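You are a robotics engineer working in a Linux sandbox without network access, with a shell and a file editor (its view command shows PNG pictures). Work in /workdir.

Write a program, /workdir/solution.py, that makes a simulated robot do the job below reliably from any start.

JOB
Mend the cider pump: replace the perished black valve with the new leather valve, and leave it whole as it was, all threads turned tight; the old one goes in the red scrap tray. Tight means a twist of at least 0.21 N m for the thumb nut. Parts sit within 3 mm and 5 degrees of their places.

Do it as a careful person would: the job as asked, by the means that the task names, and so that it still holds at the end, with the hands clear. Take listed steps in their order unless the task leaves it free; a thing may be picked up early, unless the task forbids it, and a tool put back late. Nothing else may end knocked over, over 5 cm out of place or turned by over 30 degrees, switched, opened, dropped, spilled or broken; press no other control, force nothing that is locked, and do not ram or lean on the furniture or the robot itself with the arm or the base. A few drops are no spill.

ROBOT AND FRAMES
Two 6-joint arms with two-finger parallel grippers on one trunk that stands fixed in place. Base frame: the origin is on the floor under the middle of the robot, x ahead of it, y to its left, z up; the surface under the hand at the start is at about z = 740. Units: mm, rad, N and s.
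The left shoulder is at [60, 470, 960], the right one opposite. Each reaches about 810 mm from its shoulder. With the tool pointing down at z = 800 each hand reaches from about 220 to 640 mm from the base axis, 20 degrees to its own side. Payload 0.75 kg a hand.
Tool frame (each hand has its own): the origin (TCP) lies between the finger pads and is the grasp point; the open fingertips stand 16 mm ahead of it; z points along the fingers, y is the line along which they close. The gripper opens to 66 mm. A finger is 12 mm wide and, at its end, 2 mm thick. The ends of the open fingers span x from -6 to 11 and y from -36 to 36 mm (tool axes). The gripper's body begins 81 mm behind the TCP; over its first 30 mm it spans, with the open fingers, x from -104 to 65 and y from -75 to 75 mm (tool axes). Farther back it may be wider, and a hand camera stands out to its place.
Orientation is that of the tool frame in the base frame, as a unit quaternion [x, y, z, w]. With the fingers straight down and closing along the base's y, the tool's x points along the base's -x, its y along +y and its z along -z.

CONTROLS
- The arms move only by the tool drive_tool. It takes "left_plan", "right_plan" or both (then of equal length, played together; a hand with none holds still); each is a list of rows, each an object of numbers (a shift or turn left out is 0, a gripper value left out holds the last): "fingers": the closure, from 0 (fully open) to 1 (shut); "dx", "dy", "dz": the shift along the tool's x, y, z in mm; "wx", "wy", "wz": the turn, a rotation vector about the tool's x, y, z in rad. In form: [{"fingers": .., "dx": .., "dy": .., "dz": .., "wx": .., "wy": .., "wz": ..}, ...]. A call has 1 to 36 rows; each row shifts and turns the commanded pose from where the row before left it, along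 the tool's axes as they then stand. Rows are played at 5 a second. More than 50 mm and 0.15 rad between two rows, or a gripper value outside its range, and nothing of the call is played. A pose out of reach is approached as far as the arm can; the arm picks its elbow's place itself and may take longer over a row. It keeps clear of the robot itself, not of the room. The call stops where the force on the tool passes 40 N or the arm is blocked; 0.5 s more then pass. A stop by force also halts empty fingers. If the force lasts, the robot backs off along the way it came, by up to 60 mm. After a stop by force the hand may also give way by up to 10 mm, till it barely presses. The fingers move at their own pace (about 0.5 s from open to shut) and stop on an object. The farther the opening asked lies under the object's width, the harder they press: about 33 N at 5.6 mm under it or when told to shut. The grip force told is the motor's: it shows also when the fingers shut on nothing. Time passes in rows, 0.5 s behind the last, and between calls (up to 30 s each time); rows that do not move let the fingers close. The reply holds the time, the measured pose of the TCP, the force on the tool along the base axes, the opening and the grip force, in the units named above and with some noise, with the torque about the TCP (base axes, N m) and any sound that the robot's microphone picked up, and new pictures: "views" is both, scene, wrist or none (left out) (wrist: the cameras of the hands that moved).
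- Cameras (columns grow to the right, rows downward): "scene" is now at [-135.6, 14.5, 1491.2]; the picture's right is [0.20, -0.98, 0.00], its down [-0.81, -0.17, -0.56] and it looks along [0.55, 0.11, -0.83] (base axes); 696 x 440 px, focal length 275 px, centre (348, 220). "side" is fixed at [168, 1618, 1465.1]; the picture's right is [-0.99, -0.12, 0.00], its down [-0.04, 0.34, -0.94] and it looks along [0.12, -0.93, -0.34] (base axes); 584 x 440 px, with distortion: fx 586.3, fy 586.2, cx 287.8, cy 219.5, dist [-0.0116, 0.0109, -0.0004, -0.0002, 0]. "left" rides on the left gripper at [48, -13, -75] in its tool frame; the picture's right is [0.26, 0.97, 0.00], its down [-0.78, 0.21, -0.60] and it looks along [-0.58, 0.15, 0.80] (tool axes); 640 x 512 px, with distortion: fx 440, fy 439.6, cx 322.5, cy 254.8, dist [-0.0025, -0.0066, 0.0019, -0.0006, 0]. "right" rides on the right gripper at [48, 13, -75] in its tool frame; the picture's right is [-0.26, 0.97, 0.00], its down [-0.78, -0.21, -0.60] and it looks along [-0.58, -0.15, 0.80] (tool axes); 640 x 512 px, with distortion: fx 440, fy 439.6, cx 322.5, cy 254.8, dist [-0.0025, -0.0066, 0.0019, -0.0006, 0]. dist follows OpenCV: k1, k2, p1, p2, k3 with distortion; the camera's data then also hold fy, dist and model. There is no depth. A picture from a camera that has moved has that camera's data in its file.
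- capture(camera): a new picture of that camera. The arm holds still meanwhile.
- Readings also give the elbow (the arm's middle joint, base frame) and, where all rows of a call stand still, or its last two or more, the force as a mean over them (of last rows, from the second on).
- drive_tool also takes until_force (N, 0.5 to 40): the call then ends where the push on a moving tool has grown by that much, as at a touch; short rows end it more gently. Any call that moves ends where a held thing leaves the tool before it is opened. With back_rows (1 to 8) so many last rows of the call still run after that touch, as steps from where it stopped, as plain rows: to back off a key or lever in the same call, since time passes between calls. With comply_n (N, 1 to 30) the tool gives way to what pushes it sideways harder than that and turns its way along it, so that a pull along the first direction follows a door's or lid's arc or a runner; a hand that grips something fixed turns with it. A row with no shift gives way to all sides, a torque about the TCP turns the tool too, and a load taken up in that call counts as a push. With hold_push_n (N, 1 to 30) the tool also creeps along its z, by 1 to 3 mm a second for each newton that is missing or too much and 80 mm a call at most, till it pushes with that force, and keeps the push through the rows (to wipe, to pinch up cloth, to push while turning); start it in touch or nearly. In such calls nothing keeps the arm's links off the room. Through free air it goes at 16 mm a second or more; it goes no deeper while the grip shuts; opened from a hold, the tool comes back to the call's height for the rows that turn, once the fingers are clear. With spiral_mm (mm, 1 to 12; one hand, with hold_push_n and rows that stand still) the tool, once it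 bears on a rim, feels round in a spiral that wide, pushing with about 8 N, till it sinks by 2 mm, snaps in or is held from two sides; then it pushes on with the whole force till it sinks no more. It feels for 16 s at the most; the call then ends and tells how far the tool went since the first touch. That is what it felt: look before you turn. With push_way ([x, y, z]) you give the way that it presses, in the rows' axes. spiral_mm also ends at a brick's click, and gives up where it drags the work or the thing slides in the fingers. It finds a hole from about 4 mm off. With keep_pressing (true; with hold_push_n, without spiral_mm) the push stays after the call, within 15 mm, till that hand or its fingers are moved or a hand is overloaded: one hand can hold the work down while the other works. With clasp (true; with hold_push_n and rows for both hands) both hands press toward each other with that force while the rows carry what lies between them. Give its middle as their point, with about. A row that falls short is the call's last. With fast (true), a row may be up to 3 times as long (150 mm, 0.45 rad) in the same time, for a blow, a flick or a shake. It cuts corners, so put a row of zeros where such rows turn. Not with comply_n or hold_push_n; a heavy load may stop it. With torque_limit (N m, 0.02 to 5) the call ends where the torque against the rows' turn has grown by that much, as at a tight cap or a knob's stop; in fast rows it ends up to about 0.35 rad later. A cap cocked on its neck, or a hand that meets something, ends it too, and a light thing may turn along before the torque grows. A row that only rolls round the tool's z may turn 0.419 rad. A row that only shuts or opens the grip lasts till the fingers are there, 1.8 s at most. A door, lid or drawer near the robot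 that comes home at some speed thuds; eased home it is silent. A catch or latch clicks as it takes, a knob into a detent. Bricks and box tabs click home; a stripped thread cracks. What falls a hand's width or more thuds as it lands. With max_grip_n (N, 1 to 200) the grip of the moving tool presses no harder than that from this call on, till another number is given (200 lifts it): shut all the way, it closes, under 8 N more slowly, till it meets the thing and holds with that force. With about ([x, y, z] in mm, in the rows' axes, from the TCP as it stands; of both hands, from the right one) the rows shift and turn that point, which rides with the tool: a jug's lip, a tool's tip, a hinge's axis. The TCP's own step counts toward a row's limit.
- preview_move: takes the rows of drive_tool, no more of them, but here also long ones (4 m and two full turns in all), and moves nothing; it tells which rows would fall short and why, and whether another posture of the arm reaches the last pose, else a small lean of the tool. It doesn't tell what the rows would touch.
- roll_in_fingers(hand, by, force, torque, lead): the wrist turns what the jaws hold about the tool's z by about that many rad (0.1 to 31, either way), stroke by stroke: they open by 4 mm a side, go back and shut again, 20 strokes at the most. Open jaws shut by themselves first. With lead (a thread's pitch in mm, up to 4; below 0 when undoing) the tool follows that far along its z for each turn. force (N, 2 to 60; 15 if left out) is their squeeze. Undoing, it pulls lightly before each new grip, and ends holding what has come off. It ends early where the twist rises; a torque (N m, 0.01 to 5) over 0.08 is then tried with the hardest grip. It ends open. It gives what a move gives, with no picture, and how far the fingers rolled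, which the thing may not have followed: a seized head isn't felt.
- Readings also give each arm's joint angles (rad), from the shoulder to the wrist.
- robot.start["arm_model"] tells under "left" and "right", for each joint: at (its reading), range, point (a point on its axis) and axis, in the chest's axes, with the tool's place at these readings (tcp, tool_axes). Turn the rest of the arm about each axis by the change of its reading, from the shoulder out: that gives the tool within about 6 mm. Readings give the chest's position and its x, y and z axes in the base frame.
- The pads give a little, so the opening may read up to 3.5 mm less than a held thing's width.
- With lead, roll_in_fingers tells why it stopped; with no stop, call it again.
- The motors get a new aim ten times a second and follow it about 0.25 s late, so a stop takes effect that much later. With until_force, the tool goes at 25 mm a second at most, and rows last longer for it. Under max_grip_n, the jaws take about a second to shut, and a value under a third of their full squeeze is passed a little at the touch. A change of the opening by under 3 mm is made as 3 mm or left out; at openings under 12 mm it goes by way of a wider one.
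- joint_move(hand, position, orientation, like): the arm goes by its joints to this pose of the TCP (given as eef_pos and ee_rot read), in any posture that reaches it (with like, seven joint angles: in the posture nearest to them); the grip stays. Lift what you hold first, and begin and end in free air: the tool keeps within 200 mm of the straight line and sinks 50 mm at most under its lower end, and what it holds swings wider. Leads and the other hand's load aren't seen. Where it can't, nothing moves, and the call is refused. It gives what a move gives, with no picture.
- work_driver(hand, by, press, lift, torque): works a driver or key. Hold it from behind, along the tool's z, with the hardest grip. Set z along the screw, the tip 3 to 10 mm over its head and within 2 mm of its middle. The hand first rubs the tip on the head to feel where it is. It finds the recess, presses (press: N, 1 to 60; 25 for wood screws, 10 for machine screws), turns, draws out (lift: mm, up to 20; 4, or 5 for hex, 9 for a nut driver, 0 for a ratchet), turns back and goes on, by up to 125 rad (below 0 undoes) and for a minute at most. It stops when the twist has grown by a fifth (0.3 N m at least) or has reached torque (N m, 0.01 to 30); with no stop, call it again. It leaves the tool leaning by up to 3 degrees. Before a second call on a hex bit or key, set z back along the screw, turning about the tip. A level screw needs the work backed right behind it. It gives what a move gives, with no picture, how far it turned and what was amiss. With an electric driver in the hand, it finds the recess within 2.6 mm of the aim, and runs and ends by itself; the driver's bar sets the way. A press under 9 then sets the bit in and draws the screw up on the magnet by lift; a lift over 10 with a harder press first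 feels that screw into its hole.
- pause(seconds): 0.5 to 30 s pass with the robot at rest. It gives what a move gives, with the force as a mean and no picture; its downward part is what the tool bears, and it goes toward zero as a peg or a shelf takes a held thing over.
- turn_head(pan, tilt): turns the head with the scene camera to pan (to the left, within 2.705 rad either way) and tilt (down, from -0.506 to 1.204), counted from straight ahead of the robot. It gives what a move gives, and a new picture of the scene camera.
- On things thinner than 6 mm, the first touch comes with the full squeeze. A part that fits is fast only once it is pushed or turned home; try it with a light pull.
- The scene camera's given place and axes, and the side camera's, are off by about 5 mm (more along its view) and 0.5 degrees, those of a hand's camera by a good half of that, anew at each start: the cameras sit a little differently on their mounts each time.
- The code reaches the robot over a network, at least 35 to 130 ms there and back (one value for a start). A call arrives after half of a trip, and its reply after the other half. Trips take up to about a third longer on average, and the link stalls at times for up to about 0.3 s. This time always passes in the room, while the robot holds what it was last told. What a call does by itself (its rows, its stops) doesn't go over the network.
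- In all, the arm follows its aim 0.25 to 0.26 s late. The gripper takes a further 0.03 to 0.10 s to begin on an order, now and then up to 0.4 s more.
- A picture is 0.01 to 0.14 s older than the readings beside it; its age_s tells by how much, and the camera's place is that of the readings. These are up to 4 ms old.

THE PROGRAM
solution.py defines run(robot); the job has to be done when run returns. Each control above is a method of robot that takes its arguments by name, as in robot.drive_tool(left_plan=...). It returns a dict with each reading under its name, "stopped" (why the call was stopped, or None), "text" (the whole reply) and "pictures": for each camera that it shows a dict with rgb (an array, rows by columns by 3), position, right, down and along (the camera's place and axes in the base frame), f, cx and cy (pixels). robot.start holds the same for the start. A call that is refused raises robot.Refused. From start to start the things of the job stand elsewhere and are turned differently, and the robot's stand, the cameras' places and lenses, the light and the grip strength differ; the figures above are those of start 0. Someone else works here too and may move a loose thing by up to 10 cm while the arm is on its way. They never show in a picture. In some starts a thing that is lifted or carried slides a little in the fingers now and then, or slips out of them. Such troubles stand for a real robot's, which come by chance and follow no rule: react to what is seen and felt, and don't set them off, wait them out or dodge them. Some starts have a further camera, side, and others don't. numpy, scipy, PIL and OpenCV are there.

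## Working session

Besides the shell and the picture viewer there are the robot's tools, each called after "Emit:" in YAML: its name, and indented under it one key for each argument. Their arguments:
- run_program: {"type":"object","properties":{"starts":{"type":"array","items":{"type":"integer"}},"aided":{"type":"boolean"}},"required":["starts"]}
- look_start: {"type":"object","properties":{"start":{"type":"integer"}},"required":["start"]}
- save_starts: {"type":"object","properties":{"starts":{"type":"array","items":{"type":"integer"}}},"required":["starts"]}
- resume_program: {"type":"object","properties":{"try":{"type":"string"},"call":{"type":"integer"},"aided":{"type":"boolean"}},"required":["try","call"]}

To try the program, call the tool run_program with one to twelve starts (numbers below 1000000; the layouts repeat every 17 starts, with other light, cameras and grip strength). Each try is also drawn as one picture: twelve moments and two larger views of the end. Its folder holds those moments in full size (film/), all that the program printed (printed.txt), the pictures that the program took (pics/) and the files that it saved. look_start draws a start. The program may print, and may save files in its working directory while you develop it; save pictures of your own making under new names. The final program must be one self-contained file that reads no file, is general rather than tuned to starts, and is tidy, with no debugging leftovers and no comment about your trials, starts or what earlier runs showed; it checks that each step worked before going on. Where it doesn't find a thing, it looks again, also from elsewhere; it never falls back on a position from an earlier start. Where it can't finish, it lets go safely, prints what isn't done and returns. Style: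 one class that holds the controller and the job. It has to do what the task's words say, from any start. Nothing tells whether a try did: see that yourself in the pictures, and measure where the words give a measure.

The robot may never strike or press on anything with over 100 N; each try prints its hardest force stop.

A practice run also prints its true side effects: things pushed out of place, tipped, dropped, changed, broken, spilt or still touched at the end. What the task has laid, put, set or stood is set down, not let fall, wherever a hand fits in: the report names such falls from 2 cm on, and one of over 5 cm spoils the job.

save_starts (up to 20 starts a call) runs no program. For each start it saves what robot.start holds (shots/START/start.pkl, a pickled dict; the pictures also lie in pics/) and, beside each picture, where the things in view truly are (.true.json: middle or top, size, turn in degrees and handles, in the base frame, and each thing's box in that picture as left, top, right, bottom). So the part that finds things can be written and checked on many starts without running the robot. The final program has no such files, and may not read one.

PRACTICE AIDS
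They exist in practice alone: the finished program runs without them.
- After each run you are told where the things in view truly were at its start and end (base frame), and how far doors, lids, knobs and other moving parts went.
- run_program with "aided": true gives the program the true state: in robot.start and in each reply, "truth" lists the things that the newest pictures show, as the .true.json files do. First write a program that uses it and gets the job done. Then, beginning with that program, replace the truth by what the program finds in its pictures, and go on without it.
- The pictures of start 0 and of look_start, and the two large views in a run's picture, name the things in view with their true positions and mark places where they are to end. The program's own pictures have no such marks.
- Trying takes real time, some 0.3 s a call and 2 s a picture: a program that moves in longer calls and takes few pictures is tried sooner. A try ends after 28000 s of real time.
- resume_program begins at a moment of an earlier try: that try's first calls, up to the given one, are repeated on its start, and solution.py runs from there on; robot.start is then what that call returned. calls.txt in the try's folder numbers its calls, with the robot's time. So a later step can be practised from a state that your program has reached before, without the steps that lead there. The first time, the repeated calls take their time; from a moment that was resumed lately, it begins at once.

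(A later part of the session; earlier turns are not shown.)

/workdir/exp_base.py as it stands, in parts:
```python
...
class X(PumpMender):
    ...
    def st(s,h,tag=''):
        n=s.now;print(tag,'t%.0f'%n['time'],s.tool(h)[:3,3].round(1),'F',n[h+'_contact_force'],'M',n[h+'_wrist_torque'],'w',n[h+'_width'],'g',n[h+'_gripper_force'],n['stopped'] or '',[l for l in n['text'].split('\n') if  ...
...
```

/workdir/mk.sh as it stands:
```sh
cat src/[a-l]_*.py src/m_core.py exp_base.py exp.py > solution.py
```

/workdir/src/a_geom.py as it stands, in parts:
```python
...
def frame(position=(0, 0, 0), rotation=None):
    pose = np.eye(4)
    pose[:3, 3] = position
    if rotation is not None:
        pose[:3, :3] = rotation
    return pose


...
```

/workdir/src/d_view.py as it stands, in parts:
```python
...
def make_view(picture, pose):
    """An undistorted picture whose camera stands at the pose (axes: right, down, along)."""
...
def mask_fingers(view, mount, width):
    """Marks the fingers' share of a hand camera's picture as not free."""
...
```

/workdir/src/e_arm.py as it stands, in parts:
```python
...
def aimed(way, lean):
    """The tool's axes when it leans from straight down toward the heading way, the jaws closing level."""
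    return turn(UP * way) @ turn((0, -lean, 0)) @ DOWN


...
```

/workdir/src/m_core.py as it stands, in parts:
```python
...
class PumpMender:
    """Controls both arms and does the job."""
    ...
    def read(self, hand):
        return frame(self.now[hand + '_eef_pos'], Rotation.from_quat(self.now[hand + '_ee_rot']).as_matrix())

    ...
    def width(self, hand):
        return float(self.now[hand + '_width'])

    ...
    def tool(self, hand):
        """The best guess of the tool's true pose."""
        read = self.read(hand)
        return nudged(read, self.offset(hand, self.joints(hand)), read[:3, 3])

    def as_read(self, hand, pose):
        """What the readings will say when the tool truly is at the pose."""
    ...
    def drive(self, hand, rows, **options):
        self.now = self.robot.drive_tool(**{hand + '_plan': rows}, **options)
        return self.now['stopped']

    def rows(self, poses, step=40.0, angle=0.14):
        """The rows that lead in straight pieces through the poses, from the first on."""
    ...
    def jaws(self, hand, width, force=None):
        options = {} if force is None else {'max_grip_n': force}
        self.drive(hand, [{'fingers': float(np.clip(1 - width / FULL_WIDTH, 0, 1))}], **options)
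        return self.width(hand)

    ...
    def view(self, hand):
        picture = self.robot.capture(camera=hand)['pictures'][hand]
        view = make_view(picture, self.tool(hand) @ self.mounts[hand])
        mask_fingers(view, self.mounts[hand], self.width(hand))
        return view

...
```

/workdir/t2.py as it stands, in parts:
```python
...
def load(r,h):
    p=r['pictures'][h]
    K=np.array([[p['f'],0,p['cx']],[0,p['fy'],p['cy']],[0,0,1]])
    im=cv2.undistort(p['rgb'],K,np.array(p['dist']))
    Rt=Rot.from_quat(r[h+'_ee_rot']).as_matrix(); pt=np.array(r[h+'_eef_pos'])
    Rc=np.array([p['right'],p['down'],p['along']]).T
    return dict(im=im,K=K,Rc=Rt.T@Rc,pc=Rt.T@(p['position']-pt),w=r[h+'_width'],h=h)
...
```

```bash
cd /workdir; cat src/d_view.py
```

```text
# ---------------------------------------------------------------- pictures

def make_view(picture, pose):
    """An undistorted picture whose camera stands at the pose (axes: right, down, along)."""
    focal = np.array([picture['f'], picture.get('fy', picture['f'])], float)
    centre = np.array([picture['cx'], picture['cy']], float)
    rgb = np.ascontiguousarray(picture['rgb'][..., :3])
    if picture.get('dist') is not None:
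        lens = np.array([[focal[0], 0, centre[0]], [0, focal[1], centre[1]], [0, 0, 1]])
        rgb = cv2.undistort(rgb, lens, np.array(picture['dist'], float))
    tone = cv2.GaussianBlur(16 * np.sqrt(rgb.astype(np.float32)), (0, 0), 0.7)
    free = np.zeros(rgb.shape[:2], bool)
    free[5:-5, 5:-5] = True
    return Record(rgb=rgb, tone=tone, focal=focal, centre=centre, pose=pose, free=free)


def camera_pose(picture):
    axes = np.column_stack([picture['right'], picture['down'], picture['along']])
    return frame(picture['position'], Rotation.from_matrix(axes).as_matrix())


def project(view, points):
    seen = apply(inverse(view.pose), points)
    return seen[..., :2] / np.maximum(seen[..., 2:], 1.0) * view.focal + view.centre


def rays_of(view, pixels):
    flat = (np.asarray(pixels, float) - view.centre) / view.focal
    return np.concatenate([flat, np.ones(flat.shape[:-1] + (1,))], -1) @ view.pose[:3, :3].T


def on_level(view, pixels, z):
    rays, eye = rays_of(view, pixels), view.pose[:3, 3]
    return eye + rays * (z - eye[2]) / np.minimum(rays[..., 2:], -1e-3)


def pick(image, pixels):
    column = np.clip(np.rint(pixels[..., 0]).astype(int), 0, image.shape[1] - 1)
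    row = np.clip(np.rint(pixels[..., 1]).astype(int), 0, image.shape[0] - 1)
    return image[row, column]


def image_normals(view, points, tangents):
    pixels = project(view, points)
    along = unit(project(view, points + 0.1 * tangents) - pixels)
    return pixels, np.column_stack([along[:, 1], -along[:, 0]])


def profiles(image, pixels, normals, offsets):
    """The picture's values along each normal, averaged a little across it."""
    total = 0
    for side in (-1.5, 0.0, 1.5):
        at = (pixels + side * normals[:, ::-1] * (1, -1))[:, None] + offsets[None, :, None] * normals[:, None]
        at = at.astype(np.float32)
        total = total + cv2.remap(image, at[..., 0], at[..., 1], cv2.INTER_LINEAR,
                                  borderMode=cv2.BORDER_REPLICATE)
    return total / 3


def best_peak(strength, score, offsets):
    """For each row the offset, between samples, of the peak of strength with the best score."""
    peak = (strength[:, 1:-1] >= strength[:, 2:]) & (strength[:, 1:-1] > strength[:, :-2])
    score = score[:, 1:-1] * peak
    rows, at = np.arange(len(score)), score.argmax(1) + 1
    a, b, c = strength[rows, at - 1], strength[rows, at], strength[rows, at + 1]
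    shift = np.clip(0.5 * (a - c) / (a - 2 * b + c - 1e-6), -1, 1) * (offsets[1] - offsets[0])
    return offsets[at] + shift, b * (score.max(1) > 0)


# ---------------------------------------------------------------- the fingers, as the hand camera sees them

FINGER_BACK, FINGER_TIP_BACK = (-26.15, 6.65, -50.0), (-2.07, -0.07, 16.34)
FINGER_TIP_FRONT, FINGER_FRONT = (8.14, 0.02, 16.52), (17.05, 22.3, -30.0)
FINGER_TIP_OUTER = (8.14, 1.38, 16.06)
FINGER_ROOT = [(22, 7, -42), (22, 60, -42), (-26, 7, -50), (-26, 60, -50), (20, 7, -64), (20, 60, -64)]


def finger_points(points, width, side):
    return (np.array(points, float) + (0, width / 2, 0)) * (1, side, 1)


def calibrate(picture, mount, width):
    """The hand camera's pose in the tool frame, from the straight edges of the open fingers."""
    points, tangents = [], []
    for side in (-1, 1):
        corner = FINGER_TIP_OUTER if side * mount[1, 3] > 0 else FINGER_TIP_FRONT
        for ends, span in (((FINGER_BACK, FINGER_TIP_BACK), (0.1, 0.95, 30)),
                           ((FINGER_TIP_BACK, FINGER_TIP_FRONT), (0.2, 0.8, 12)),
                           ((corner, FINGER_FRONT), (0.06, 0.7, 25))):
            a, b = finger_points(ends, width, side)
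            points.append(a + np.linspace(*span)[:, None] * (b - a))
            tangents.append(np.tile(unit(b - a) * side, (span[2], 1)))
    points, tangents = np.vstack(points), np.vstack(tangents)
    view = make_view(picture, mount)
    bright = cv2.GaussianBlur(view.rgb.astype(np.float32), (0, 0), 0.8).max(2)
    spread = np.array([3, 3, 3, 0.004, 0.004, 0.004])
    step = np.zeros(6)
    for reach in (45, 30, 20, 12, 6, 3):
        view.pose = nudged(mount, step, mount[:3, 3])
        pixels, normals = image_normals(view, points, tangents)
        offsets = np.arange(-reach - 4, reach + 4.1, 0.5)
        values = profiles(bright, pixels, normals, offsets)
        rise = values[:, 8:-4] - values[:, 4:-8]
        shift, strength = best_peak(rise, rise * (values[:, :-12] < 70), offsets[6:-6])
        good = (strength > 15) & pick(view.free, pixels)
        found = pixels + shift[:, None] * normals

        def misfit(trial):
            view.pose = nudged(mount, trial, mount[:3, 3])
            return np.r_[((project(view, points) - found) * normals).sum(1)[good], trial / spread]

        step = least_squares(misfit, step, loss='cauchy', f_scale=max(1, reach / 5), x_scale=spread).x
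    return nudged(mount, step, mount[:3, 3]), np.sum(np.abs(misfit(step)[:-6]) < 1.2) / len(points)


def mask_fingers(view, mount, width):
    """Marks the fingers' share of a hand camera's picture as not free."""
    tool_view = Record(pose=mount, focal=view.focal, centre=view.centre)
    mask = np.zeros(view.free.shape, np.uint8)
    blade = [FINGER_BACK, FINGER_TIP_BACK, FINGER_TIP_FRONT, FINGER_TIP_OUTER, FINGER_FRONT, (-29, 7.4, -58),
             (20, 29, -45), (18, 7, -58)]
    for side in (-1, 1):
        for piece in (blade, FINGER_ROOT):
            corners = project(tool_view, finger_points(piece, width, side))
            cv2.fillConvexPoly(mask, cv2.convexHull(np.rint(corners).astype(np.int32)), 1)
    view.free &= cv2.dilate(mask, np.ones((9, 9), np.uint8)) == 0


# ---------------------------------------------------------------- fitting a part's outline to a picture

def visible_outline(view, solids, pose, others, pixel_spacing):
    eye = view.pose[:3, 3]
    middle = apply(pose, np.mean([solid.place[:3, 3] for solid in solids], 0))
    spacing = pixel_spacing * np.linalg.norm(middle - eye) / view.focal[0]
    points, tangents = outline(solids, apply(inverse(pose), eye), spacing)
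    keep = pick(view.free, project(view, apply(pose, points)))
    points, tangents = points[keep], tangents[keep]
    rays = apply(pose, points) - eye
    depth, _ = cast([(solids, pose)] + list(others), eye, rays)
    keep = (1 - depth) * np.linalg.norm(rays, axis=1) < 0.8
    return points[keep], tangents[keep]


def refine(view, solids, pose, guess, spread, others, reaches):
    """Draws the outline onto the picture's edges; spread is how far the pose may stray from the guess."""
    middle = np.mean([solid.place[:3, 3] for solid in solids], 0)
    result = Record(pose=pose, quality=0.0, count=0, weight=np.diag(spread ** -2.0))
    for reach in reaches:
        points, tangents = visible_outline(view, solids, pose, others, 5.0)
        if len(points) < 15:
            return Record(pose=pose, quality=0.0, count=0, weight=result.weight)
        pixels, normals = image_normals(view, apply(pose, points), tangents @ pose[:3, :3].T)
        offsets = np.arange(-reach - 1.5, reach + 1.6, 0.5)
        values = profiles(view.tone, pixels, normals, offsets)
        rise = np.linalg.norm(values[:, 2:] - values[:, :-2], axis=2)
        offsets = offsets[1:-1]
        shift, strength = best_peak(rise, np.minimum(rise, 25) * np.exp(-(offsets / reach) ** 2), offsets)
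        found, trust = pixels + shift[:, None] * normals, np.clip((strength - 3) / 9, 0, 1)
        for _ in range(3):
            placed, pivot = apply(pose, points), apply(pose, middle)
            here = project(view, placed)
            error = ((found - here) * normals).sum(1)
            slope = np.column_stack([((project(view, placed + 0.01 * axis) - here) * normals).sum(1) / 0.01
                                     for axis in np.eye(3)])
            slope = np.hstack([slope, np.cross(placed - pivot, slope)])
            share = 0.25 * trust / (1 + (error / max(0.8, reach / 3)) ** 2)
            weight = slope.T @ (slope * share[:, None]) + np.diag(spread ** -2.0)
            stray = np.r_[pivot - apply(guess, middle), turn_of(pose @ inverse(guess))]
            pose = nudged(pose, np.linalg.solve(weight, slope.T @ (share * error) - stray / spread ** 2), pivot)
        result = Record(pose=pose, quality=float(np.mean(trust * (np.abs(error) < 1.5))), count=len(points),
                        weight=weight)
    return result


def likely_shifts(view, solids, pose, others, reach, count):
    """The shifts in the picture, up to reach pixels, at which the outline meets most edges."""
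    points, tangents = visible_outline(view, solids, pose, others, 7.0)
    if len(points) < 10:
        return []
    pixels, normals = image_normals(view, apply(pose, points), tangents @ pose[:3, :3].T)
    soft = cv2.GaussianBlur(view.tone, (0, 0), 1.8)
    across, down = cv2.Sobel(soft, -1, 1, 0) / 8, cv2.Sobel(soft, -1, 0, 1) / 8
    maps = np.stack([np.minimum(np.linalg.norm(across * np.cos(a) + down * np.sin(a), axis=2), 5) * view.free
                     for a in np.arange(8) * np.pi / 8], -1)
    maps = np.maximum(maps - 0.6 * np.roll(maps, 4, -1), 0)
    bins = np.rint(np.arctan2(normals[:, 1], normals[:, 0]) * 8 / np.pi).astype(int) % 8
    steps = np.arange(-(reach // 3), reach // 3 + 1) * 3
    columns = np.clip(np.rint(pixels[:, :1]).astype(int) + steps, 0, maps.shape[1] - 1)
    rows = np.clip(np.rint(pixels[:, 1:]).astype(int) + steps, 0, maps.shape[0] - 1)
    score = maps[rows[:, :, None], columns[:, None, :], bins[:, None, None]].mean(0)
    peaks = np.argwhere(score >= cv2.dilate(score, np.ones((5, 5), np.uint8)))
    peaks = peaks[np.argsort(-score[tuple(peaks.T)])[:count]]
    return [np.array([steps[column], steps[row]], float) for row, column in peaks]


def fit(view, solids, guess, spread, others=(), reach=0, tries=3):
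    """The pose of a part near the guess, searched up to reach pixels away, and how well it fits."""
    spread = np.array(spread, float)
    starts = [guess]
    middle = apply(guess, np.mean([solid.place[:3, 3] for solid in solids], 0))
    depth = apply(inverse(view.pose), middle)[2]
    for shift in likely_shifts(view, solids, guess, others, reach, tries) if reach else []:
        starts.append(frame(view.pose[:3, :2] @ (shift * depth / view.focal)) @ guess)
    rough = [refine(view, solids, start, guess, spread, others, (10, 8, 6, 4)) for start in starts]
    most = max(1, max(result.count for result in rough))
    best = max(rough, key=lambda result: result.quality * np.sqrt(result.count / most))
    return refine(view, solids, best.pose, guess, spread, others, (5, 4, 3, 2.5))
```

```bash
cd /workdir; cat src/e_arm.py src/m_core.py exp_base.py exp.py dbg.py show.py mont.py
```

```text
# ---------------------------------------------------------------- the arms

DOWN = np.diag([-1.0, 1.0, -1.0])
MOVING = [0, 1, 3, 4, 5, 6]


def aimed(way, lean):
    """The tool's axes when it leans from straight down toward the heading way, the jaws closing level."""
    return turn(UP * way) @ turn((0, -lean, 0)) @ DOWN


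def make_arm(model, chest):
    """The six moving joints of an arm, as they stand at the model's readings, in the base frame."""
    points = apply(chest, np.array(model['point'])[MOVING])
    return Record(at=np.array(model['at'])[MOVING], limits=np.array(model['range'])[MOVING], points=points,
                  axes=unit(np.array(model['axis'])[MOVING] @ chest[:3, :3].T), shoulder=points[1],
                  tool=chest @ frame(model['tcp'], Rotation.from_matrix(np.array(model['tool_axes']).T).as_matrix()))


def forward(arm, joints):
    """The tool's pose, the joints' points, and how the TCP shifts and the tool turns with each joint."""
    total, points, axes = np.eye(4), [], []
    turns = Rotation.from_rotvec(arm.axes * (joints - arm.at)[:, None]).as_matrix()
    for point, axis, rotation in zip(arm.points, arm.axes, turns):
        points.append(apply(total, point))
        axes.append(total[:3, :3] @ axis)
        total = total @ frame(point - rotation @ point, rotation)
    tool = total @ arm.tool
    return tool, np.array(points), np.hstack([np.cross(axes, tool[:3, 3] - points), axes]).T


def angle_about(axis, a, b):
    return np.arctan2(axis @ np.cross(a, b), a @ b - (a @ axis) * (b @ axis))


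def solve(arm, pose):
    """The joints for a pose, elbow up and wrist bent forward; None if it is out of reach."""
    shoulder, elbow, wrist = arm.points[1], arm.points[2], arm.points[4]
    goal = apply(pose @ inverse(arm.tool), wrist) - shoulder
    upper, fore = elbow - shoulder, wrist - elbow
    cosine = (goal @ goal - upper @ upper - fore @ fore) / (2 * np.linalg.norm(upper) * np.linalg.norm(fore))
    if abs(cosine) >= 1:
        return None
    change = np.zeros(6)
    change[2] = np.arccos(cosine) - angle_about(arm.axes[2], upper, fore)
    change[0] = angle_about(arm.axes[0], wrist - shoulder, goal)
    change[1] = angle_about(arm.axes[1], upper + turn(arm.axes[2] * change[2]) @ fore,
                            turn(-arm.axes[0] * change[0]) @ goal)
    rest = (turn(arm.axes[0] * change[0]) @ turn(arm.axes[1] * (change[1] + change[2]))).T
    rest = rest @ pose[:3, :3] @ arm.tool[:3, :3].T
    along, pointing = unit(fore), arm.tool[:3, 2]
    change[4] = np.arccos(np.clip(along @ rest @ pointing, -1, 1)) - angle_about(arm.axes[4], along, pointing)
    change[3] = angle_about(arm.axes[3], pointing, rest @ pointing)
    rest = (turn(arm.axes[3] * change[3]) @ turn(arm.axes[4] * change[4])).T @ rest
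    change[5] = angle_about(arm.axes[5], arm.tool[:3, 0], rest @ arm.tool[:3, 0])
    return wrap(arm.at + change)


def ease(arm, joints):
    """How far (rad) the joints are from their stops, a straight elbow and a straight wrist."""
    if joints is None:
        return -1.0
    return min(np.min(joints - arm.limits[:, 0]), np.min(arm.limits[:, 1] - joints),
               joints[2] - 0.27, joints[4] - 0.2)


# The tool truly lies off its reading by offsets of the joints, of the arm's stand and of the tool's flange.
ERROR_SPREAD = np.r_[[0.007] * 3, [0.035] * 3, [0.003] * 12, [5.0] * 3, [0.01] * 3, [1.5] * 3, [0.006] * 3]
ERROR_REST = np.r_[[0.7] * 3, [0.004] * 3]


def carried(offset):
    """How a small shift and turn of a body at one point shows at another point, offset from it."""
    link = np.eye(6)
    link[:3, 3:] = np.cross(np.eye(3), offset).T
    return link


def error_terms(arm, joints):
    tool, _, slopes = forward(arm, joints)
    return np.hstack([slopes, slopes * np.sin(joints), slopes * np.cos(joints),
                      carried(tool[:3, 3] - arm.shoulder), np.kron(np.eye(2), tool[:3, :3])])


HANDS = ('left', 'right')
FULL_WIDTH = 66.0
ROW_KEYS = ('dx', 'dy', 'dz', 'wx', 'wy', 'wz')


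class PumpMender:
    """Controls both arms and does the job."""

    def __init__(self, robot):
        self.robot, self.now = robot, robot.start
        chest = frame(self.now['chest position'], np.array(self.now['chest axes']).T)
        self.arms = {hand: make_arm(self.now['arm_model'][hand], chest) for hand in HANDS}
        self.mounts = {}
        size = len(ERROR_SPREAD)
        self.slots = {'left': slice(0, size), 'right': slice(size, 2 * size), 'foot': slice(2 * size, None)}
        self.belief = np.zeros(2 * size + 3)
        self.doubt = np.diag(np.r_[ERROR_SPREAD, ERROR_SPREAD, 50, 50, 0.5] ** 2)

    # ------------------------------------------------------------ where the hands are

    def read(self, hand):
        return frame(self.now[hand + '_eef_pos'], Rotation.from_quat(self.now[hand + '_ee_rot']).as_matrix())

    def joints(self, hand):
        return np.array(self.now[hand + '_joint angles'])[MOVING]

    def width(self, hand):
        return float(self.now[hand + '_width'])

    def offset(self, hand, joints):
        return error_terms(self.arms[hand], joints) @ self.belief[self.slots[hand]]

    def tool(self, hand):
        """The best guess of the tool's true pose."""
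        read = self.read(hand)
        return nudged(read, self.offset(hand, self.joints(hand)), read[:3, 3])

    def as_read(self, hand, pose):
        """What the readings will say when the tool truly is at the pose."""
        read = nudged(pose, -self.offset(hand, self.joints(hand)), pose[:3, 3])
        for _ in range(2):
            joints = solve(self.arms[hand], read)
            if joints is not None:
                read = nudged(pose, -self.offset(hand, joints), pose[:3, 3])
        return read

    def foot(self):
        x, y, yaw = self.belief[self.slots['foot']]
        return standing(x, y, TABLE, yaw)

    def learn(self, hand, seen, solids):
        """Takes a fit of the pump's foot into the belief about the hand's offsets and the foot's place."""
        middle = np.mean([solid.place[:3, 3] for solid in solids], 0)
        foot, tool = self.foot(), self.tool(hand)
        pivot = apply(seen.pose, middle)
        from_tool = carried(pivot - tool[:3, 3])
        slope = np.zeros((6, len(self.belief)))
        slope[:, self.slots[hand]] = -from_tool @ error_terms(self.arms[hand], self.joints(hand))
        slope[:, self.slots['foot']] = carried(pivot - foot[:3, 3])[:, [0, 1, 5]]
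        noise = 9 * np.linalg.inv(seen.weight) + from_tool @ np.diag(ERROR_REST ** 2) @ from_tool.T
        surprise = np.r_[pivot - apply(foot, middle), turn_of(seen.pose @ inverse(foot))]
        expected = np.linalg.inv(slope @ self.doubt @ slope.T + noise)
        gain = self.doubt @ slope.T @ expected
        self.belief = self.belief + gain @ surprise
        self.doubt = self.doubt - gain @ slope @ self.doubt
        seen.pose = self.tool(hand) @ inverse(tool) @ seen.pose
        return surprise @ expected @ surprise

    # ------------------------------------------------------------ moving

    def drive(self, hand, rows, **options):
        self.now = self.robot.drive_tool(**{hand + '_plan': rows}, **options)
        return self.now['stopped']

    def rows(self, poses, step=40.0, angle=0.14):
        """The rows that lead in straight pieces through the poses, from the first on."""
        rows = []
        for a, b in zip(poses, poses[1:]):
            shift, twist = b[:3, 3] - a[:3, 3], turn_of(inverse(a) @ b)
            count = int(max(1, np.ceil(np.linalg.norm(shift) / step), np.ceil(np.linalg.norm(twist) / angle)))
            for done in range(count):
                local = (a[:3, :3] @ turn(twist * done / count)).T @ shift
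                rows.append(dict(zip(ROW_KEYS, map(float, np.r_[local, twist] / count))))
        return rows

    def move(self, hand, pose, step=40.0, **options):
        return self.drive(hand, self.rows([self.read(hand), self.as_read(hand, pose)], step), **options)

    def settle(self, hand, pose, within=0.7, tries=6):
        """Moves to the pose and then takes out what sag and friction have left."""
        for _ in range(tries):
            tool = self.tool(hand)
            if (np.linalg.norm(tool[:3, 3] - pose[:3, 3]) < within
                    and np.linalg.norm(turn_of(inverse(tool) @ pose)) < 0.012 * within):
                return True
            if self.move(hand, pose, 20.0):
                break
        return False

    def jaws(self, hand, width, force=None):
        options = {} if force is None else {'max_grip_n': force}
        self.drive(hand, [{'fingers': float(np.clip(1 - width / FULL_WIDTH, 0, 1))}], **options)
        return self.width(hand)

    # ------------------------------------------------------------ looking

    def view(self, hand):
        picture = self.robot.capture(camera=hand)['pictures'][hand]
        view = make_view(picture, self.tool(hand) @ self.mounts[hand])
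        mask_fingers(view, self.mounts[hand], self.width(hand))
        return view

    def calibrate_cameras(self):
        for hand in HANDS:
            picture = self.now['pictures'][hand]
            self.mounts[hand], _ = calibrate(picture, inverse(self.read(hand)) @ camera_pose(picture), self.width(hand))
import pickle
np.set_printoptions(suppress=True,linewidth=200,precision=2)
PUMP=FOOT+moved(UPPER,z=46)+moved(KNOB,z=186)
class X(PumpMender):
    log=[]
    def truth(s,name):
        return [o for o in s.robot.start['truth'] if o['name']==name and 'centre' in o]
    def begin(s):
        s.calibrate_cameras()
        o=s.truth('cider pump foot')[0]
        s.belief[-3:]=o['centre'][0],o['centre'][1],np.radians(o['yaw'])
    def fix(s,h,solids,reach=30,tag=''):
        v=s.view(h);f=fit(v,solids,s.foot(),[30,30,30,.1,.1,.1],reach=reach,tries=4)
        s.log.append(dict(tag=tag,h=h,rgb=v.rgb,free=v.free,pose=v.pose,focal=v.focal,centre=v.centre,tool=s.tool(h),fit=f.pose,truth=s.now.get('truth')))
        c=s.learn(h,f,solids) if f.quality>.5 else -1
        print('fix',h,tag,'q %.2f n %d chi %.1f'%(f.quality,f.count,c),(f.pose[:3,3]-s.foot()[:3,3]))
        return f.pose
    def snap(s,h,tag=''):
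        v=s.view(h);s.log.append(dict(tag=tag,h=h,rgb=v.rgb,free=v.free,pose=v.pose,focal=v.focal,centre=v.centre,tool=s.tool(h),fit=s.foot(),truth=s.now.get('truth')));return v
    def jgo(s,h,pose):
        q0=s.joints(h);q1=solve(s.arms[h],s.as_read(h,pose))
        assert ease(s.arms[h],q1)>0,('unreachable',q1)
        n=int(np.ceil(abs(q1-q0).max()/0.1))+1
        rows=s.rows([forward(s.arms[h],q0+(q1-q0)*k/n)[0] for k in range(n+1)],45)
        for i in range(0,len(rows),36):
            if s.drive(h,rows[i:i+36]): print('STOP',s.now['stopped'])
    def st(s,h,tag=''):
        n=s.now;print(tag,'t%.0f'%n['time'],s.tool(h)[:3,3].round(1),'F',n[h+'_contact_force'],'M',n[h+'_wrist_torque'],'w',n[h+'_width'],'g',n[h+'_gripper_force'],n['stopped'] or '',[l for l in n['text'].split('\n') if 'sound' in l or 'hear' in l] or '')
    def save(s):
        pickle.dump(dict(log=s.log,belief=s.belief,doubt=s.doubt,mounts=s.mounts),open('log.pkl','wb'))
def run(robot):
    x=X(robot)
    try: job(x)
    finally: x.save()
def job(x):
    x.begin();h='left'
    x.jgo('right',frame((300,-380,1050),DOWN))
    yaw=x.belief[-1];nut=apply(x.foot(),[-58,0,168])
    x.jgo(h,frame(nut+[0,0,130],aimed(yaw,0)));x.fix(h,PUMP,60)
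    x.settle(h,frame(nut+[0,0,70],aimed(yaw+.5,0)),3);x.fix(h,PUMP)
    x.jaws(h,38)
    x.settle(h,frame(nut+[0,0,35],aimed(yaw,0)),1);P=x.fix(h,PUMP)
    G=lambda a,z=175:frame(apply(P,[-58,0,z]),aimed(yaw+a,0))
    x.settle(h,G(0));x.st(h,'at');x.snap(h,'at nut')
    for k in range(22):
        x.drive(h,x.rows([G(0 if k==0 else .5),G(-.5)]));
        x.jaws(h,0)
        if k<2:
            x.st(h,'shut')
            for j in range(5):
                x.drive(h,x.rows([G(0),G(.2)]));x.st(h,'turn')
        else: x.drive(h,x.rows([G(0),G(1.0)]))
        x.st(h,'stroke %d'%k)
        x.jaws(h,36)
        if k%3==2:
            v=x.snap(h,'s%d'%k);print('   nut',[(o['centre'],o['yaw'],o['tilt']) for o in x.robot.capture(camera=h)['truth'] if o['name']=='thumb nut'])
import pickle,json,glob,sys,os,time
for _f in sorted(glob.glob('/workdir/src/[a-e]_*.py')): exec(open(_f).read())
from mont import mont
np.set_printoptions(suppress=True,linewidth=200,precision=2)
def readpose(r,h): return frame(r[h+'_eef_pos'],Rotation.from_quat(r[h+'_ee_rot']).as_matrix())
def draw(v,items,sc=1,gam=0.7,sp=4):
    im=cv2.resize((255*(v.rgb[...,::-1]/255.)**gam).astype(np.uint8),None,fx=sc,fy=sc,interpolation=cv2.INTER_CUBIC)
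    fr=cv2.resize(v.free.astype(np.uint8),None,fx=sc,fy=sc,interpolation=cv2.INTER_NEAREST)==0
    im[...,0][fr]=np.minimum(im[...,0][fr].astype(int)+50,255)
    for k,(S,M) in enumerate(items):
        P,T=visible_outline(v,S,M,[it for j,it in enumerate(items) if j!=k],sp)
        for p in (project(v,apply(M,P))+0.5)*sc-0.5: cv2.circle(im,tuple(int(c*16) for c in p),12,[(255,0,255),(0,255,0),(255,255,0),(0,0,255)][k%4],-1,cv2.LINE_AA,4)
    return im
from dbg import *
def views(run):
    L=pickle.load(open(run+'/log.pkl','rb'));out=[]
    for e in L['log']:
        v=Record(**e);v.tone=cv2.GaussianBlur(16*np.sqrt(v.rgb.astype(np.float32)),(0,0),0.7);out.append(v)
    return out
if __name__=='__main__':
    V=views(glob.glob('runs/'+sys.argv[1]+'*')[0]);idx=[int(a) for a in sys.argv[4:]] or range(len(V))
    mont([(255*(V[i].rgb[...,::-1]/255.)**.8).astype(np.uint8) for i in idx],'v/m1.png',int(sys.argv[2]),float(sys.argv[3]),[f'{i} {V[i].h} {V[i].tag}' for i in idx])
import sys,cv2,numpy as np
def mont(files,out,cols,scale=1.0,labels=None):
    ims=[cv2.imread(f) if isinstance(f,str) else f for f in files]
    ims=[cv2.resize(i,None,fx=scale,fy=scale,interpolation=cv2.INTER_AREA if scale<1 else cv2.INTER_CUBIC) for i in ims]
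    h=max(i.shape[0] for i in ims);w=max(i.shape[1] for i in ims)
    rows=(len(ims)+cols-1)//cols
    M=np.zeros((rows*h,cols*w,3),np.uint8)
    for k,i in enumerate(ims):
        r,c=divmod(k,cols)
        M[r*h:r*h+i.shape[0],c*w:c*w+i.shape[1]]=i
        t=labels[k] if labels else ('/'.join(files[k].split('/')[-3:]) if isinstance(files[k],str) else str(k))
        cv2.putText(M,t,(c*w+3,r*h+14),0,0.45,(0,255,255),1)
    cv2.imwrite(out,M)
if __name__=='__main__':
    mont(sys.argv[4:],sys.argv[1],int(sys.argv[2]),float(sys.argv[3]))
```

View /workdir/start0/pics/000_scene.png

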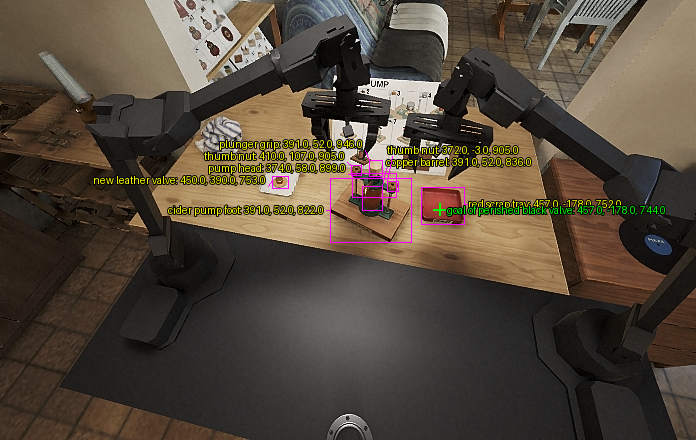

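View /workdir/start0/pics/000_left.png

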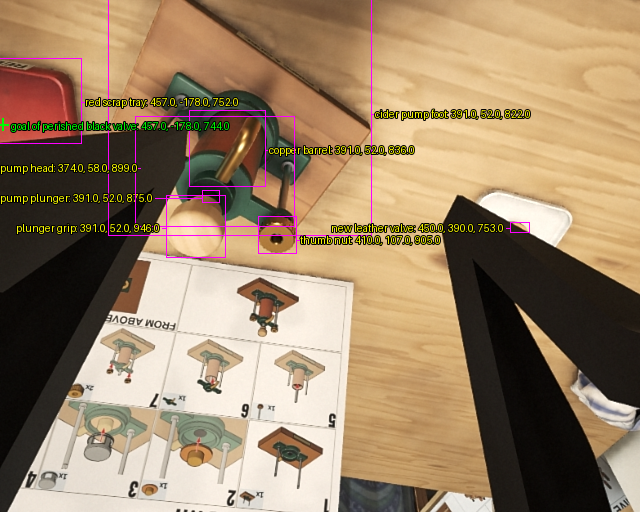

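```bash
cd /workdir; ls start0/pics shots/0 shots/0/pics v runs/006_start9 runs/006_start9/film; cat shots/0/pics/*scene*.true.json | python3 -c "
import json,sys
d=json.load(sys.stdin)
for o in (d if isinstance(d,list) else d.get('things',d)): print(o)"
```

```text
runs/006_start9:
calls.txt
film
film.png
log.pkl
pics
printed.txt
solution.py

runs/006_start9/film:
00_0s.png
01_12s.png
02_30s.png
03_41s.png
04_53s.png
05_73s.png
06_86s.png
07_106s.png
08_119s.png
09_133s.png
10_160s.png
11_171s.png

shots/0:
pics
start.pkl

shots/0/pics:
000_left.json
000_left.png
000_left.true.json
000_right.json
000_right.png
000_right.true.json
000_scene.json
000_scene.png
000_scene.true.json
000_side.json
000_side.png
000_side.true.json

start0/pics:
000_left.json
000_left.png
000_right.json
000_right.png
000_scene.json
000_scene.png
000_side.json
000_side.png

v:
m1.png
m2.png
{'name': 'cider pump foot', 'centre': [391.0, 52.0, 822.0], 'size': [220.0, 150.0, 163.0], 'yaw': -109.0, 'tilt': 0, 'foot_top_z': [740.0, 903.0], 'box': [330, 178, 411, 242]}
{'name': 'new leather valve', 'centre': [450.0, 390.0, 753.0], 'size': [54.0, 54.0, 18.0], 'yaw': -90.0, 'tilt': 0, 'foot_top_z': [744.0, 762.0], 'box': [272, 176, 288, 188]}
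{'name': 'copper barrel', 'centre': [391.0, 52.0, 836.0], 'size': [56.0, 56.0, 100.0], 'yaw': -109.0, 'tilt': 0, 'foot_top_z': [786.0, 886.0], 'box': [362, 186, 382, 210]}
{'name': 'pump plunger', 'centre': [391.0, 52.0, 875.0], 'size': [47.0, 47.0, 125.0], 'yaw': -109.0, 'tilt': 0, 'foot_top_z': [813.0, 938.0]}
{'name': 'pump head', 'centre': [374.0, 58.0, 899.0], 'size': [140.0, 94.0, 27.0], 'yaw': -109.0, 'tilt': 0, 'foot_top_z': [885.0, 912.0], 'box': [352, 173, 396, 197]}
{'name': 'thumb nut', 'centre': [410.0, 107.0, 905.0], 'size': [28.0, 28.0, 18.0], 'yaw': -109.0, 'tilt': 0, 'foot_top_z': [896.0, 914.0], 'box': [351, 165, 361, 175]}
{'name': 'thumb nut', 'centre': [372.0, -3.0, 905.0], 'size': [28.0, 28.0, 18.0], 'yaw': -109.0, 'tilt': 0, 'foot_top_z': [896.0, 914.0], 'box': [387, 181, 398, 191]}
{'name': 'plunger grip', 'centre': [391.0, 52.0, 946.0], 'size': [36.0, 36.0, 39.0], 'yaw': -109.0, 'tilt': 0, 'foot_top_z': [926.0, 965.0], 'box': [369, 160, 382, 176]}
{'name': 'red scrap tray', 'top': [457.0, -178.0, 744.0], 'size': [120.0, 120.0], 'yaw': -85.0}
{'name': 'red scrap tray', 'centre': [457.0, -178.0, 752.0], 'size': [130.0, 130.0, 25.0], 'yaw': -85.0, 'tilt': 0, 'foot_top_z': [740.0, 765.0], 'box': [421, 187, 464, 224]}
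```

```bash
cd /workdir; ls runs/002_start0/pics runs/003_start0/pics runs/004_start9/pics | head -80; cat runs/002_start0/calls.txt | head -40
```

```text
runs/002_start0/pics:
000_left.json
000_left.png
000_right.json
000_right.png
000_scene.json
000_scene.png
000_side.json
000_side.png
033_left.json
033_left.png
035_left.json
035_left.png
036_left.json
036_left.png
037_left.json
037_left.png
040_left.json
040_left.png
041_left.json
041_left.png
042_left.json
042_left.png
043_left.json
043_left.png
046_left.json
046_left.png
047_left.json
047_left.png

runs/003_start0/pics:
000_left.json
000_left.png
000_right.json
000_right.png
000_scene.json
000_scene.png
000_side.json
000_side.png
002_right.json
002_right.png
003_right.json
003_right.png
005_right.json
005_right.png
006_right.json
006_right.png
007_right.json
007_right.png
011_right.json
011_right.png
012_right.json
012_right.png
014_right.json
014_right.png
015_right.json
015_right.png
016_right.json
016_right.png
019_right.json
019_right.png

runs/004_start9/pics:
000_left.json
000_left.png
000_right.json
000_right.png
000_scene.json
000_scene.png
000_side.json
000_side.png
001_left.json
001_left.png
001_right.json
001_right.png
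002_left.json
002_left.png
002_right.json
002_right.png
003_left.json
1 2.0 s drive_tool
2 2.9 s drive_tool
3 3.7 s drive_tool
4 4.6 s drive_tool
5 5.4 s drive_tool
6 6.3 s drive_tool
7 7.1 s drive_tool
8 8.0 s drive_tool
9 8.8 s drive_tool
10 9.7 s drive_tool
11 10.5 s drive_tool
12 11.4 s drive_tool
13 12.2 s drive_tool
14 13.1 s drive_tool
15 14.0 s drive_tool
16 14.8 s drive_tool
17 15.6 s drive_tool
18 16.5 s drive_tool
19 17.4 s drive_tool
20 18.2 s drive_tool
21 19.1 s drive_tool
22 19.9 s drive_tool
23 20.8 s drive_tool
24 21.6 s drive_tool
25 22.5 s drive_tool
26 23.3 s drive_tool
27 24.2 s drive_tool
28 25.0 s drive_tool
29 26.7 s drive_tool
30 28.1 s drive_tool
31 29.4 s drive_tool
32 30.3 s drive_tool
33 31.7 s drive_tool
34 33.3 s drive_tool
35 34.7 s drive_tool
36 36.3 s drive_tool
37 38.5 s drive_tool
38 40.8 s drive_tool
39 42.9 s drive_tool
40 44.0 s drive_tool
```

```bash
cd /workdir; python3 mont.py v/m1.png 4 0.5 runs/002_start0/pics/0[34]*_left.png
```

```text
(no output)
```

View /workdir/v/m1.png

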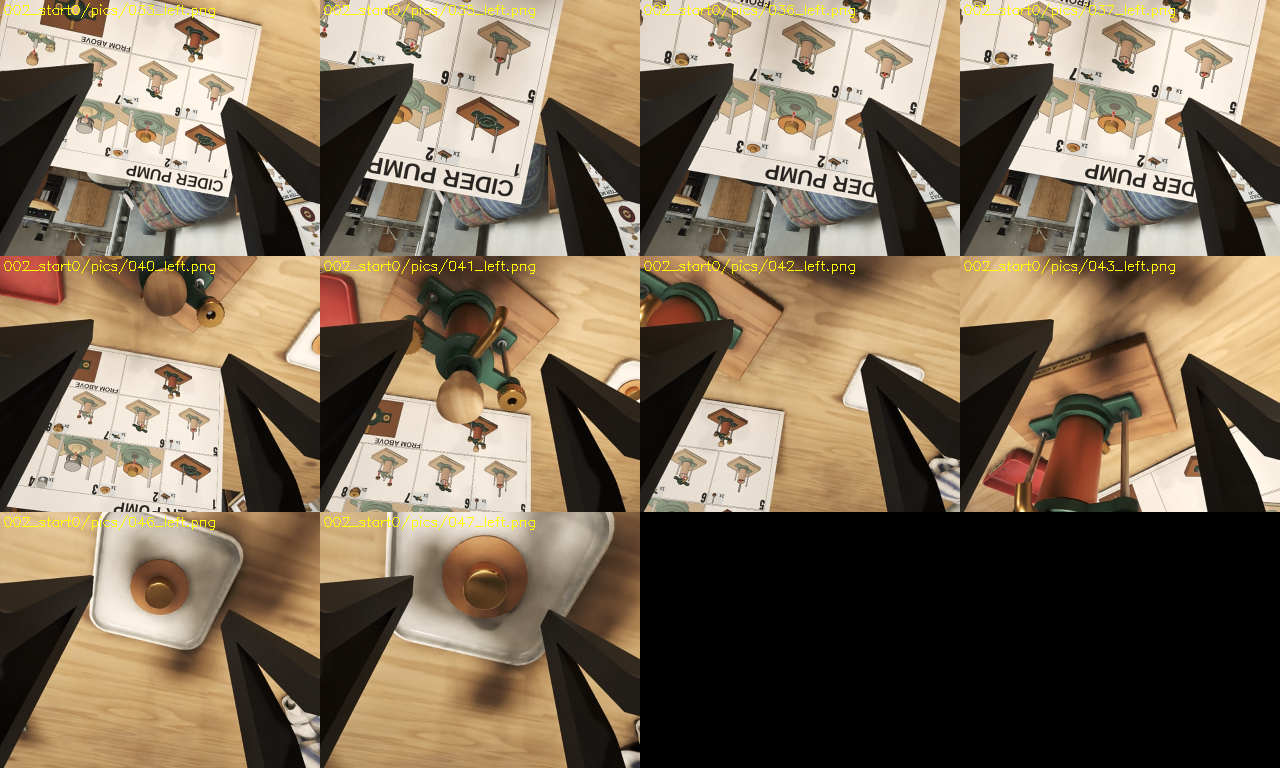

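```bash
cd /workdir; stat -c '%y %n' solution.py runs/006_start9/* runs/005*/log.pkl runs/005*/solution.py runs/005*/calls.txt runs/006_start9/pics/000_left.png | cut -c12-19,36-; ls -l --time-style=full-iso runs/006_start9/pics/*left.png | awk '{print $7,$9}' | sed -n '1p;2p;6p;10p;$p'; tail -5 runs/006_start9/calls.txt; tail -12 runs/006_start9/printed.txt; tail -1 runs/005*/calls.txt
```

```text
09:05:22 solution.py
00:00:00 runs/006_start9/calls.txt
09:12:25 runs/006_start9/film
00:00:00 runs/006_start9/film.png
09:12:11 runs/006_start9/log.pkl
09:11:57 runs/006_start9/pics
09:12:08 runs/006_start9/printed.txt
09:05:59 runs/006_start9/solution.py
09:01:06 runs/005_start0/log.pkl
09:01:05 runs/005_start1/log.pkl
09:01:08 runs/005_start10/log.pkl
08:59:25 runs/005_start0/solution.py
08:59:25 runs/005_start1/solution.py
08:59:25 runs/005_start10/solution.py
00:00:00 runs/005_start0/calls.txt
00:00:00 runs/005_start1/calls.txt
00:00:00 runs/005_start10/calls.txt
00:00:00 runs/006_start9/pics/000_left.png
00:00:00.000000000 runs/006_start9/pics/000_left.png
00:00:00.000000000 runs/006_start9/pics/004_left.png
00:00:00.000000000 runs/006_start9/pics/045_left.png
00:00:00.000000000 runs/006_start9/pics/079_left.png
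00:00:00.000000000 runs/006_start9/pics/147_left.png
123 164.2 s capture
124 166.4 s drive_tool
125 167.4 s drive_tool
126 169.7 s drive_tool
127 171.0 s drive_tool
stroke 13 t116 [370.2 170.1 915. ] F [1.6, -1.2, -0.6] M [0.08, -0.18, -0.02] w 25.1 g 33.2  
stroke 14 t123 [370.  170.4 914.5] F [-0.6, 1.6, -0.5] M [-0.08, -0.27, -0.04] w 26.2 g 32.8  
   nut [([372.0, 176.0, 908.0], 71.0, 0), ([385.0, 60.0, 905.0], -83.0, 0)]
stroke 15 t130 [370.2 170.3 914.8] F [0.1, 1.2, -0.6] M [-0.06, -0.24, -0.01] w 26.7 g 33.0  
stroke 16 t136 [370.1 170.6 915. ] F [2.6, -1.7, 1.2] M [0.24, 0.06, -0.05] w 25.1 g 33.3  
stroke 17 t143 [370.5 170.3 915. ] F [0.4, 2.0, 0.0] M [-0.15, -0.21, -0.05] w 25.9 g 33.3  
   nut [([372.0, 176.0, 909.0], -111.0, 0), ([385.0, 60.0, 905.0], -83.0, 0)]
stroke 18 t150 [370.4 170.7 915.3] F [2.5, -0.4, 0.8] M [0.25, -0.02, 0.0] w 26.7 g 33.3  
stroke 19 t156 [370.9 169.7 915.2] F [4.2, -1.9, -0.5] M [0.19, 0.1, 0.0] w 25.1 g 33.0  
stroke 20 t163 [370.3 171.2 915. ] F [2.6, -2.0, 2.2] M [0.17, 0.04, -0.05] w 26.2 g 33.1  
   nut [([372.0, 176.0, 909.0], 70.0, 0), ([385.0, 61.0, 905.0], -83.0, 0)]
stroke 21 t170 [370.4 170.7 915.2] F [-0.3, 1.6, 0.0] M [-0.05, -0.29, -0.05] w 26.7 g 32.6  tail: option used in invalid context -- 1
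```

```bash
cd /workdir; python3 - <<'E'
s=open('exp_base.py').read()
s=s.replace("class X(PumpMender):\n    log=[]\n","""class X(PumpMender):
    log=[]
    def __init__(s,robot):
        now=robot.start
        if RESUME:
            class R: start=pickle.load(open('/workdir/shots/%d/start.pkl'%RESUME[1],'rb'))
            PumpMender.__init__(s,R);s.robot=robot;s.now=now
            L=pickle.load(open('/workdir/runs/'+RESUME[0]+'/log.pkl','rb'));s.belief,s.doubt,s.mounts=L['belief'],L['doubt'],L['mounts'];s.old=L
        else: PumpMender.__init__(s,robot)
        s.keep={}
    def tr(s,*names):
        t=s.log[-1]['truth'] or []
        print('   ',[(o['name'][-8:],o['centre'],o['yaw'],o['tilt']) for o in t if 'centre' in o and any(n in o['name'] for n in names)])
""")
s=s.replace("""    def view""","")
s=s.replace("    def snap(s,h,tag=''):","""    def view(s,h):
        r=s.robot.capture(camera=h);s.now['truth']=r.get('truth');v=make_view(r['pictures'][h],s.tool(h)@s.mounts[h]);mask_fingers(v,s.mounts[h],s.width(h));return v
    def snap(s,h,tag=''):""")
s=s.replace("mounts=s.mounts)","mounts=s.mounts,keep=s.keep)")
open('exp_base.py','w').write(s)
E
cat > exp.py <<'E'
RESUME=('006_start9',9)
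def job(x):
    h='left'
    yaw=x.belief[-1]
    C=x.tool(h)[:3,3].copy();C[2]=915
    G=lambda a,dz=0:frame(C+[0,0,dz],aimed(yaw+a,0))
    def roll(a,n): return [{'wz':-a/n}]*n
    x.drive(h,x.rows([x.read(h),x.as_read(h,G(.7,4))]))
    for k in range(13):
        x.drive(h,roll(-1.4,4)+[{},{'fingers':1.}]+[{'wz':-.35,'dz':-.07}]*4+[{}])
        x.st(h,'stroke %d'%k)
        if k>=5: x.snap(h,'held %d'%k);x.tr('nut')
        x.jaws(h,36)
        if k>=7 or k==1: x.snap(h,'open %d'%k);x.tr('nut')
E
sh mk.sh
```

```text
(no output)
```

Emit:
resume_program:
  try: "006_start9"
  call: 127
  aided: true

```text
start 9: the program ran to its end; ended at 233 s after 42 calls; force stops 0; side effects: none; picture: runs/007_start9/film.png
truly, at the start (base frame, mm): cider pump foot middle [377.0, 117.0, 822.0], turned -83.0 degrees; new leather valve middle [450.0, 490.0, 753.0], turned -90.0 degrees; copper barrel middle [377.0, 117.0, 836.0], turned -83.0 degrees; pump plunger middle [377.0, 117.0, 875.0], turned -83.0 degrees; pump head middle [359.0, 115.0, 899.0], turned -83.0 degrees; thumb nut middle [371.0, 174.0, 905.0], turned -83.0 degrees; thumb nut middle [384.0, 59.0, 905.0], turned -83.0 degrees; plunger grip middle [377.0, 117.0, 946.0], turned -83.0 degrees; red scrap tray top [514.0, -104.0, 744.0], turned -76.0 degrees; white spares dish middle [450.0, 490.0, 746.0], turned -90.0 degrees; pump leaflet middle [694.0, 260.0, 873.0], turned -79.0 degrees; red scrap tray middle [514.0, -104.0, 752.0], turned -76.0 degrees
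truly, at the end (base frame, mm): cider pump foot middle [380.0, 119.0, 822.0], turned -84.0 degrees; new leather valve middle [450.0, 490.0, 753.0], turned -90.0 degrees; copper barrel middle [381.0, 119.0, 836.0], turned -85.0 degrees; pump plunger middle [381.0, 119.0, 875.0], turned -83.0 degrees; pump head middle [362.0, 117.0, 899.0], turned -84.0 degrees; thumb nut middle [373.0, 177.0, 912.0], turned 135.0 degrees; thumb nut middle [386.0, 61.0, 905.0], turned -84.0 degrees; plunger grip middle [381.0, 119.0, 946.0], turned -83.0 degrees; red scrap tray top [514.0, -104.0, 744.0], turned -76.0 degrees; pump leaflet middle [694.0, 260.0, 873.0], turned -79.0 degrees; red scrap tray middle [514.0, -104.0, 752.0], turned -76.0 degrees; white spares dish middle [450.0, 490.0, 746.0], turned -90.0 degrees
 w 25.1 g 32.7  
    [('humb nut', [372.0, 176.0, 910.0], -68.0, 0), ('humb nut', [386.0, 61.0, 905.0], -83.0, 0)]
stroke 2 t185 [370.6 171.5 918.9] F [1.1, -0.3, 0.2] M [0.02, -0.06, -0.06] w 25.9 g 33.4  
stroke 3 t189 [370.8 171.6 919. ] F [1.6, 0.5, -0.5] M [-0.1, -0.16, -0.06] w 26.7 g 33.0  
stroke 4 t194 [370.6 172.  919.4] F [3.7, -1.5, 0.0] M [0.16, 0.21, -0.06] w 27.0 g 32.9  
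stroke 5 t198 [370.6 172.  919.9] F [1.2, 0.2, -0.3] M [0.03, -0.09, -0.07] w 26.2 g 33.4  
    [('humb nut', [373.0, 176.0, 911.0], -102.0, 0), ('humb nut', [386.0, 61.0, 905.0], -83.0, 0)]
stroke 6 t203 [371.3 171.6 920.2] F [0.5, 2.8, -0.2] M [-0.01, -0.14, -0.04] w 25.1 g 33.5  
    [('humb nut', [373.0, 176.0, 911.0], -22.0, 0), ('humb nut', [386.0, 61.0, 905.0], -83.0, 0)]
stroke 7 t207 [371.  171.3 920.6] F [0.4, 1.8, 0.7] M [-0.2, -0.16, 0.01] w 25.4 g 32.5  
    [('humb nut', [372.0, 176.0, 912.0], 67.0, 0), ('humb nut', [386.0, 61.0, 905.0], -83.0, 0)]
    [('humb nut', [372.0, 176.0, 912.0], 67.0, 0), ('humb nut', [386.0, 61.0, 905.0], -83.0, 0)]
stroke 8 t212 [373.1 169.9 922.3] F [4.6, -2.2, 0.5] M [-0.11, -0.07, -0.01] w 25.1 g 33.4  
    [('humb nut', [372.0, 177.0, 913.0], 159.0, 1), ('humb nut', [386.0, 61.0, 905.0], -84.0, 0)]
    [('humb nut', [373.0, 176.0, 912.0], 159.0, 0), ('humb nut', [386.0, 61.0, 905.0], -84.0, 0)]
stroke 9 t216 [373.7 169.3 923.1] F [5.0, -2.9, 0.6] M [-0.07, -0.16, -0.03] w 25.1 g 33.1  
    [('humb nut', [372.0, 177.0, 913.0], -113.0, 1), ('humb nut', [386.0, 61.0, 905.0], -84.0, 0)]
    [('humb nut', [373.0, 176.0, 912.0], -114.0, 0), ('humb nut', [386.0, 61.0, 905.0], -84.0, 0)]
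stroke 10 t221 [371.9 170.9 922.3] F [2.3, 0.6, 0.1] M [-0.22, -0.13, 0.0] w 26.2 g 33.1  
    [('humb nut', [372.0, 177.0, 912.0], -29.0, 1), ('humb nut', [386.0, 61.0, 905.0], -84.0, 0)]
    [('humb nut', [373.0, 176.0, 912.0], -29.0, 0), ('humb nut', [386.0, 61.0, 905.0], -84.0, 0)]
stroke 11 t226 [372.2 170.7 923.2] F [5.1, -4.0, -0.9] M [0.08, 0.11, -0.01] w 26.7 g 32.2  
    [('humb nut', [372.0, 177.0, 912.0], 54.0, 1), ('humb nut', [386.0, 61.0, 905.0], -84.0, 0)]
    [('humb nut', [373.0, 176.0, 912.0], 54.0, 0), ('humb nut', [386.0, 61.0, 905.0], -84.0, 0)]
stroke 12 t231 [372.3 171.  923.4] F [3.6, -0.4, 0.3] M [-0.07, -0.04, -0.03] w 27.0 g 33.4  
    [('humb nut', [373.0, 177.0, 912.0], 135.0, 1), ('humb nut', [386.0, 61.0, 905.0], -84.0, 0)]
    [('humb nut', [373.0, 177.0, 912.0], 135.0, 0), ('humb nut', [386.0, 61.0, 905.0], -84.0, 0)]
```

```bash
cd /workdir; python3 show.py 007 3 0.65 0 4 14
```

```text
(no output)
```

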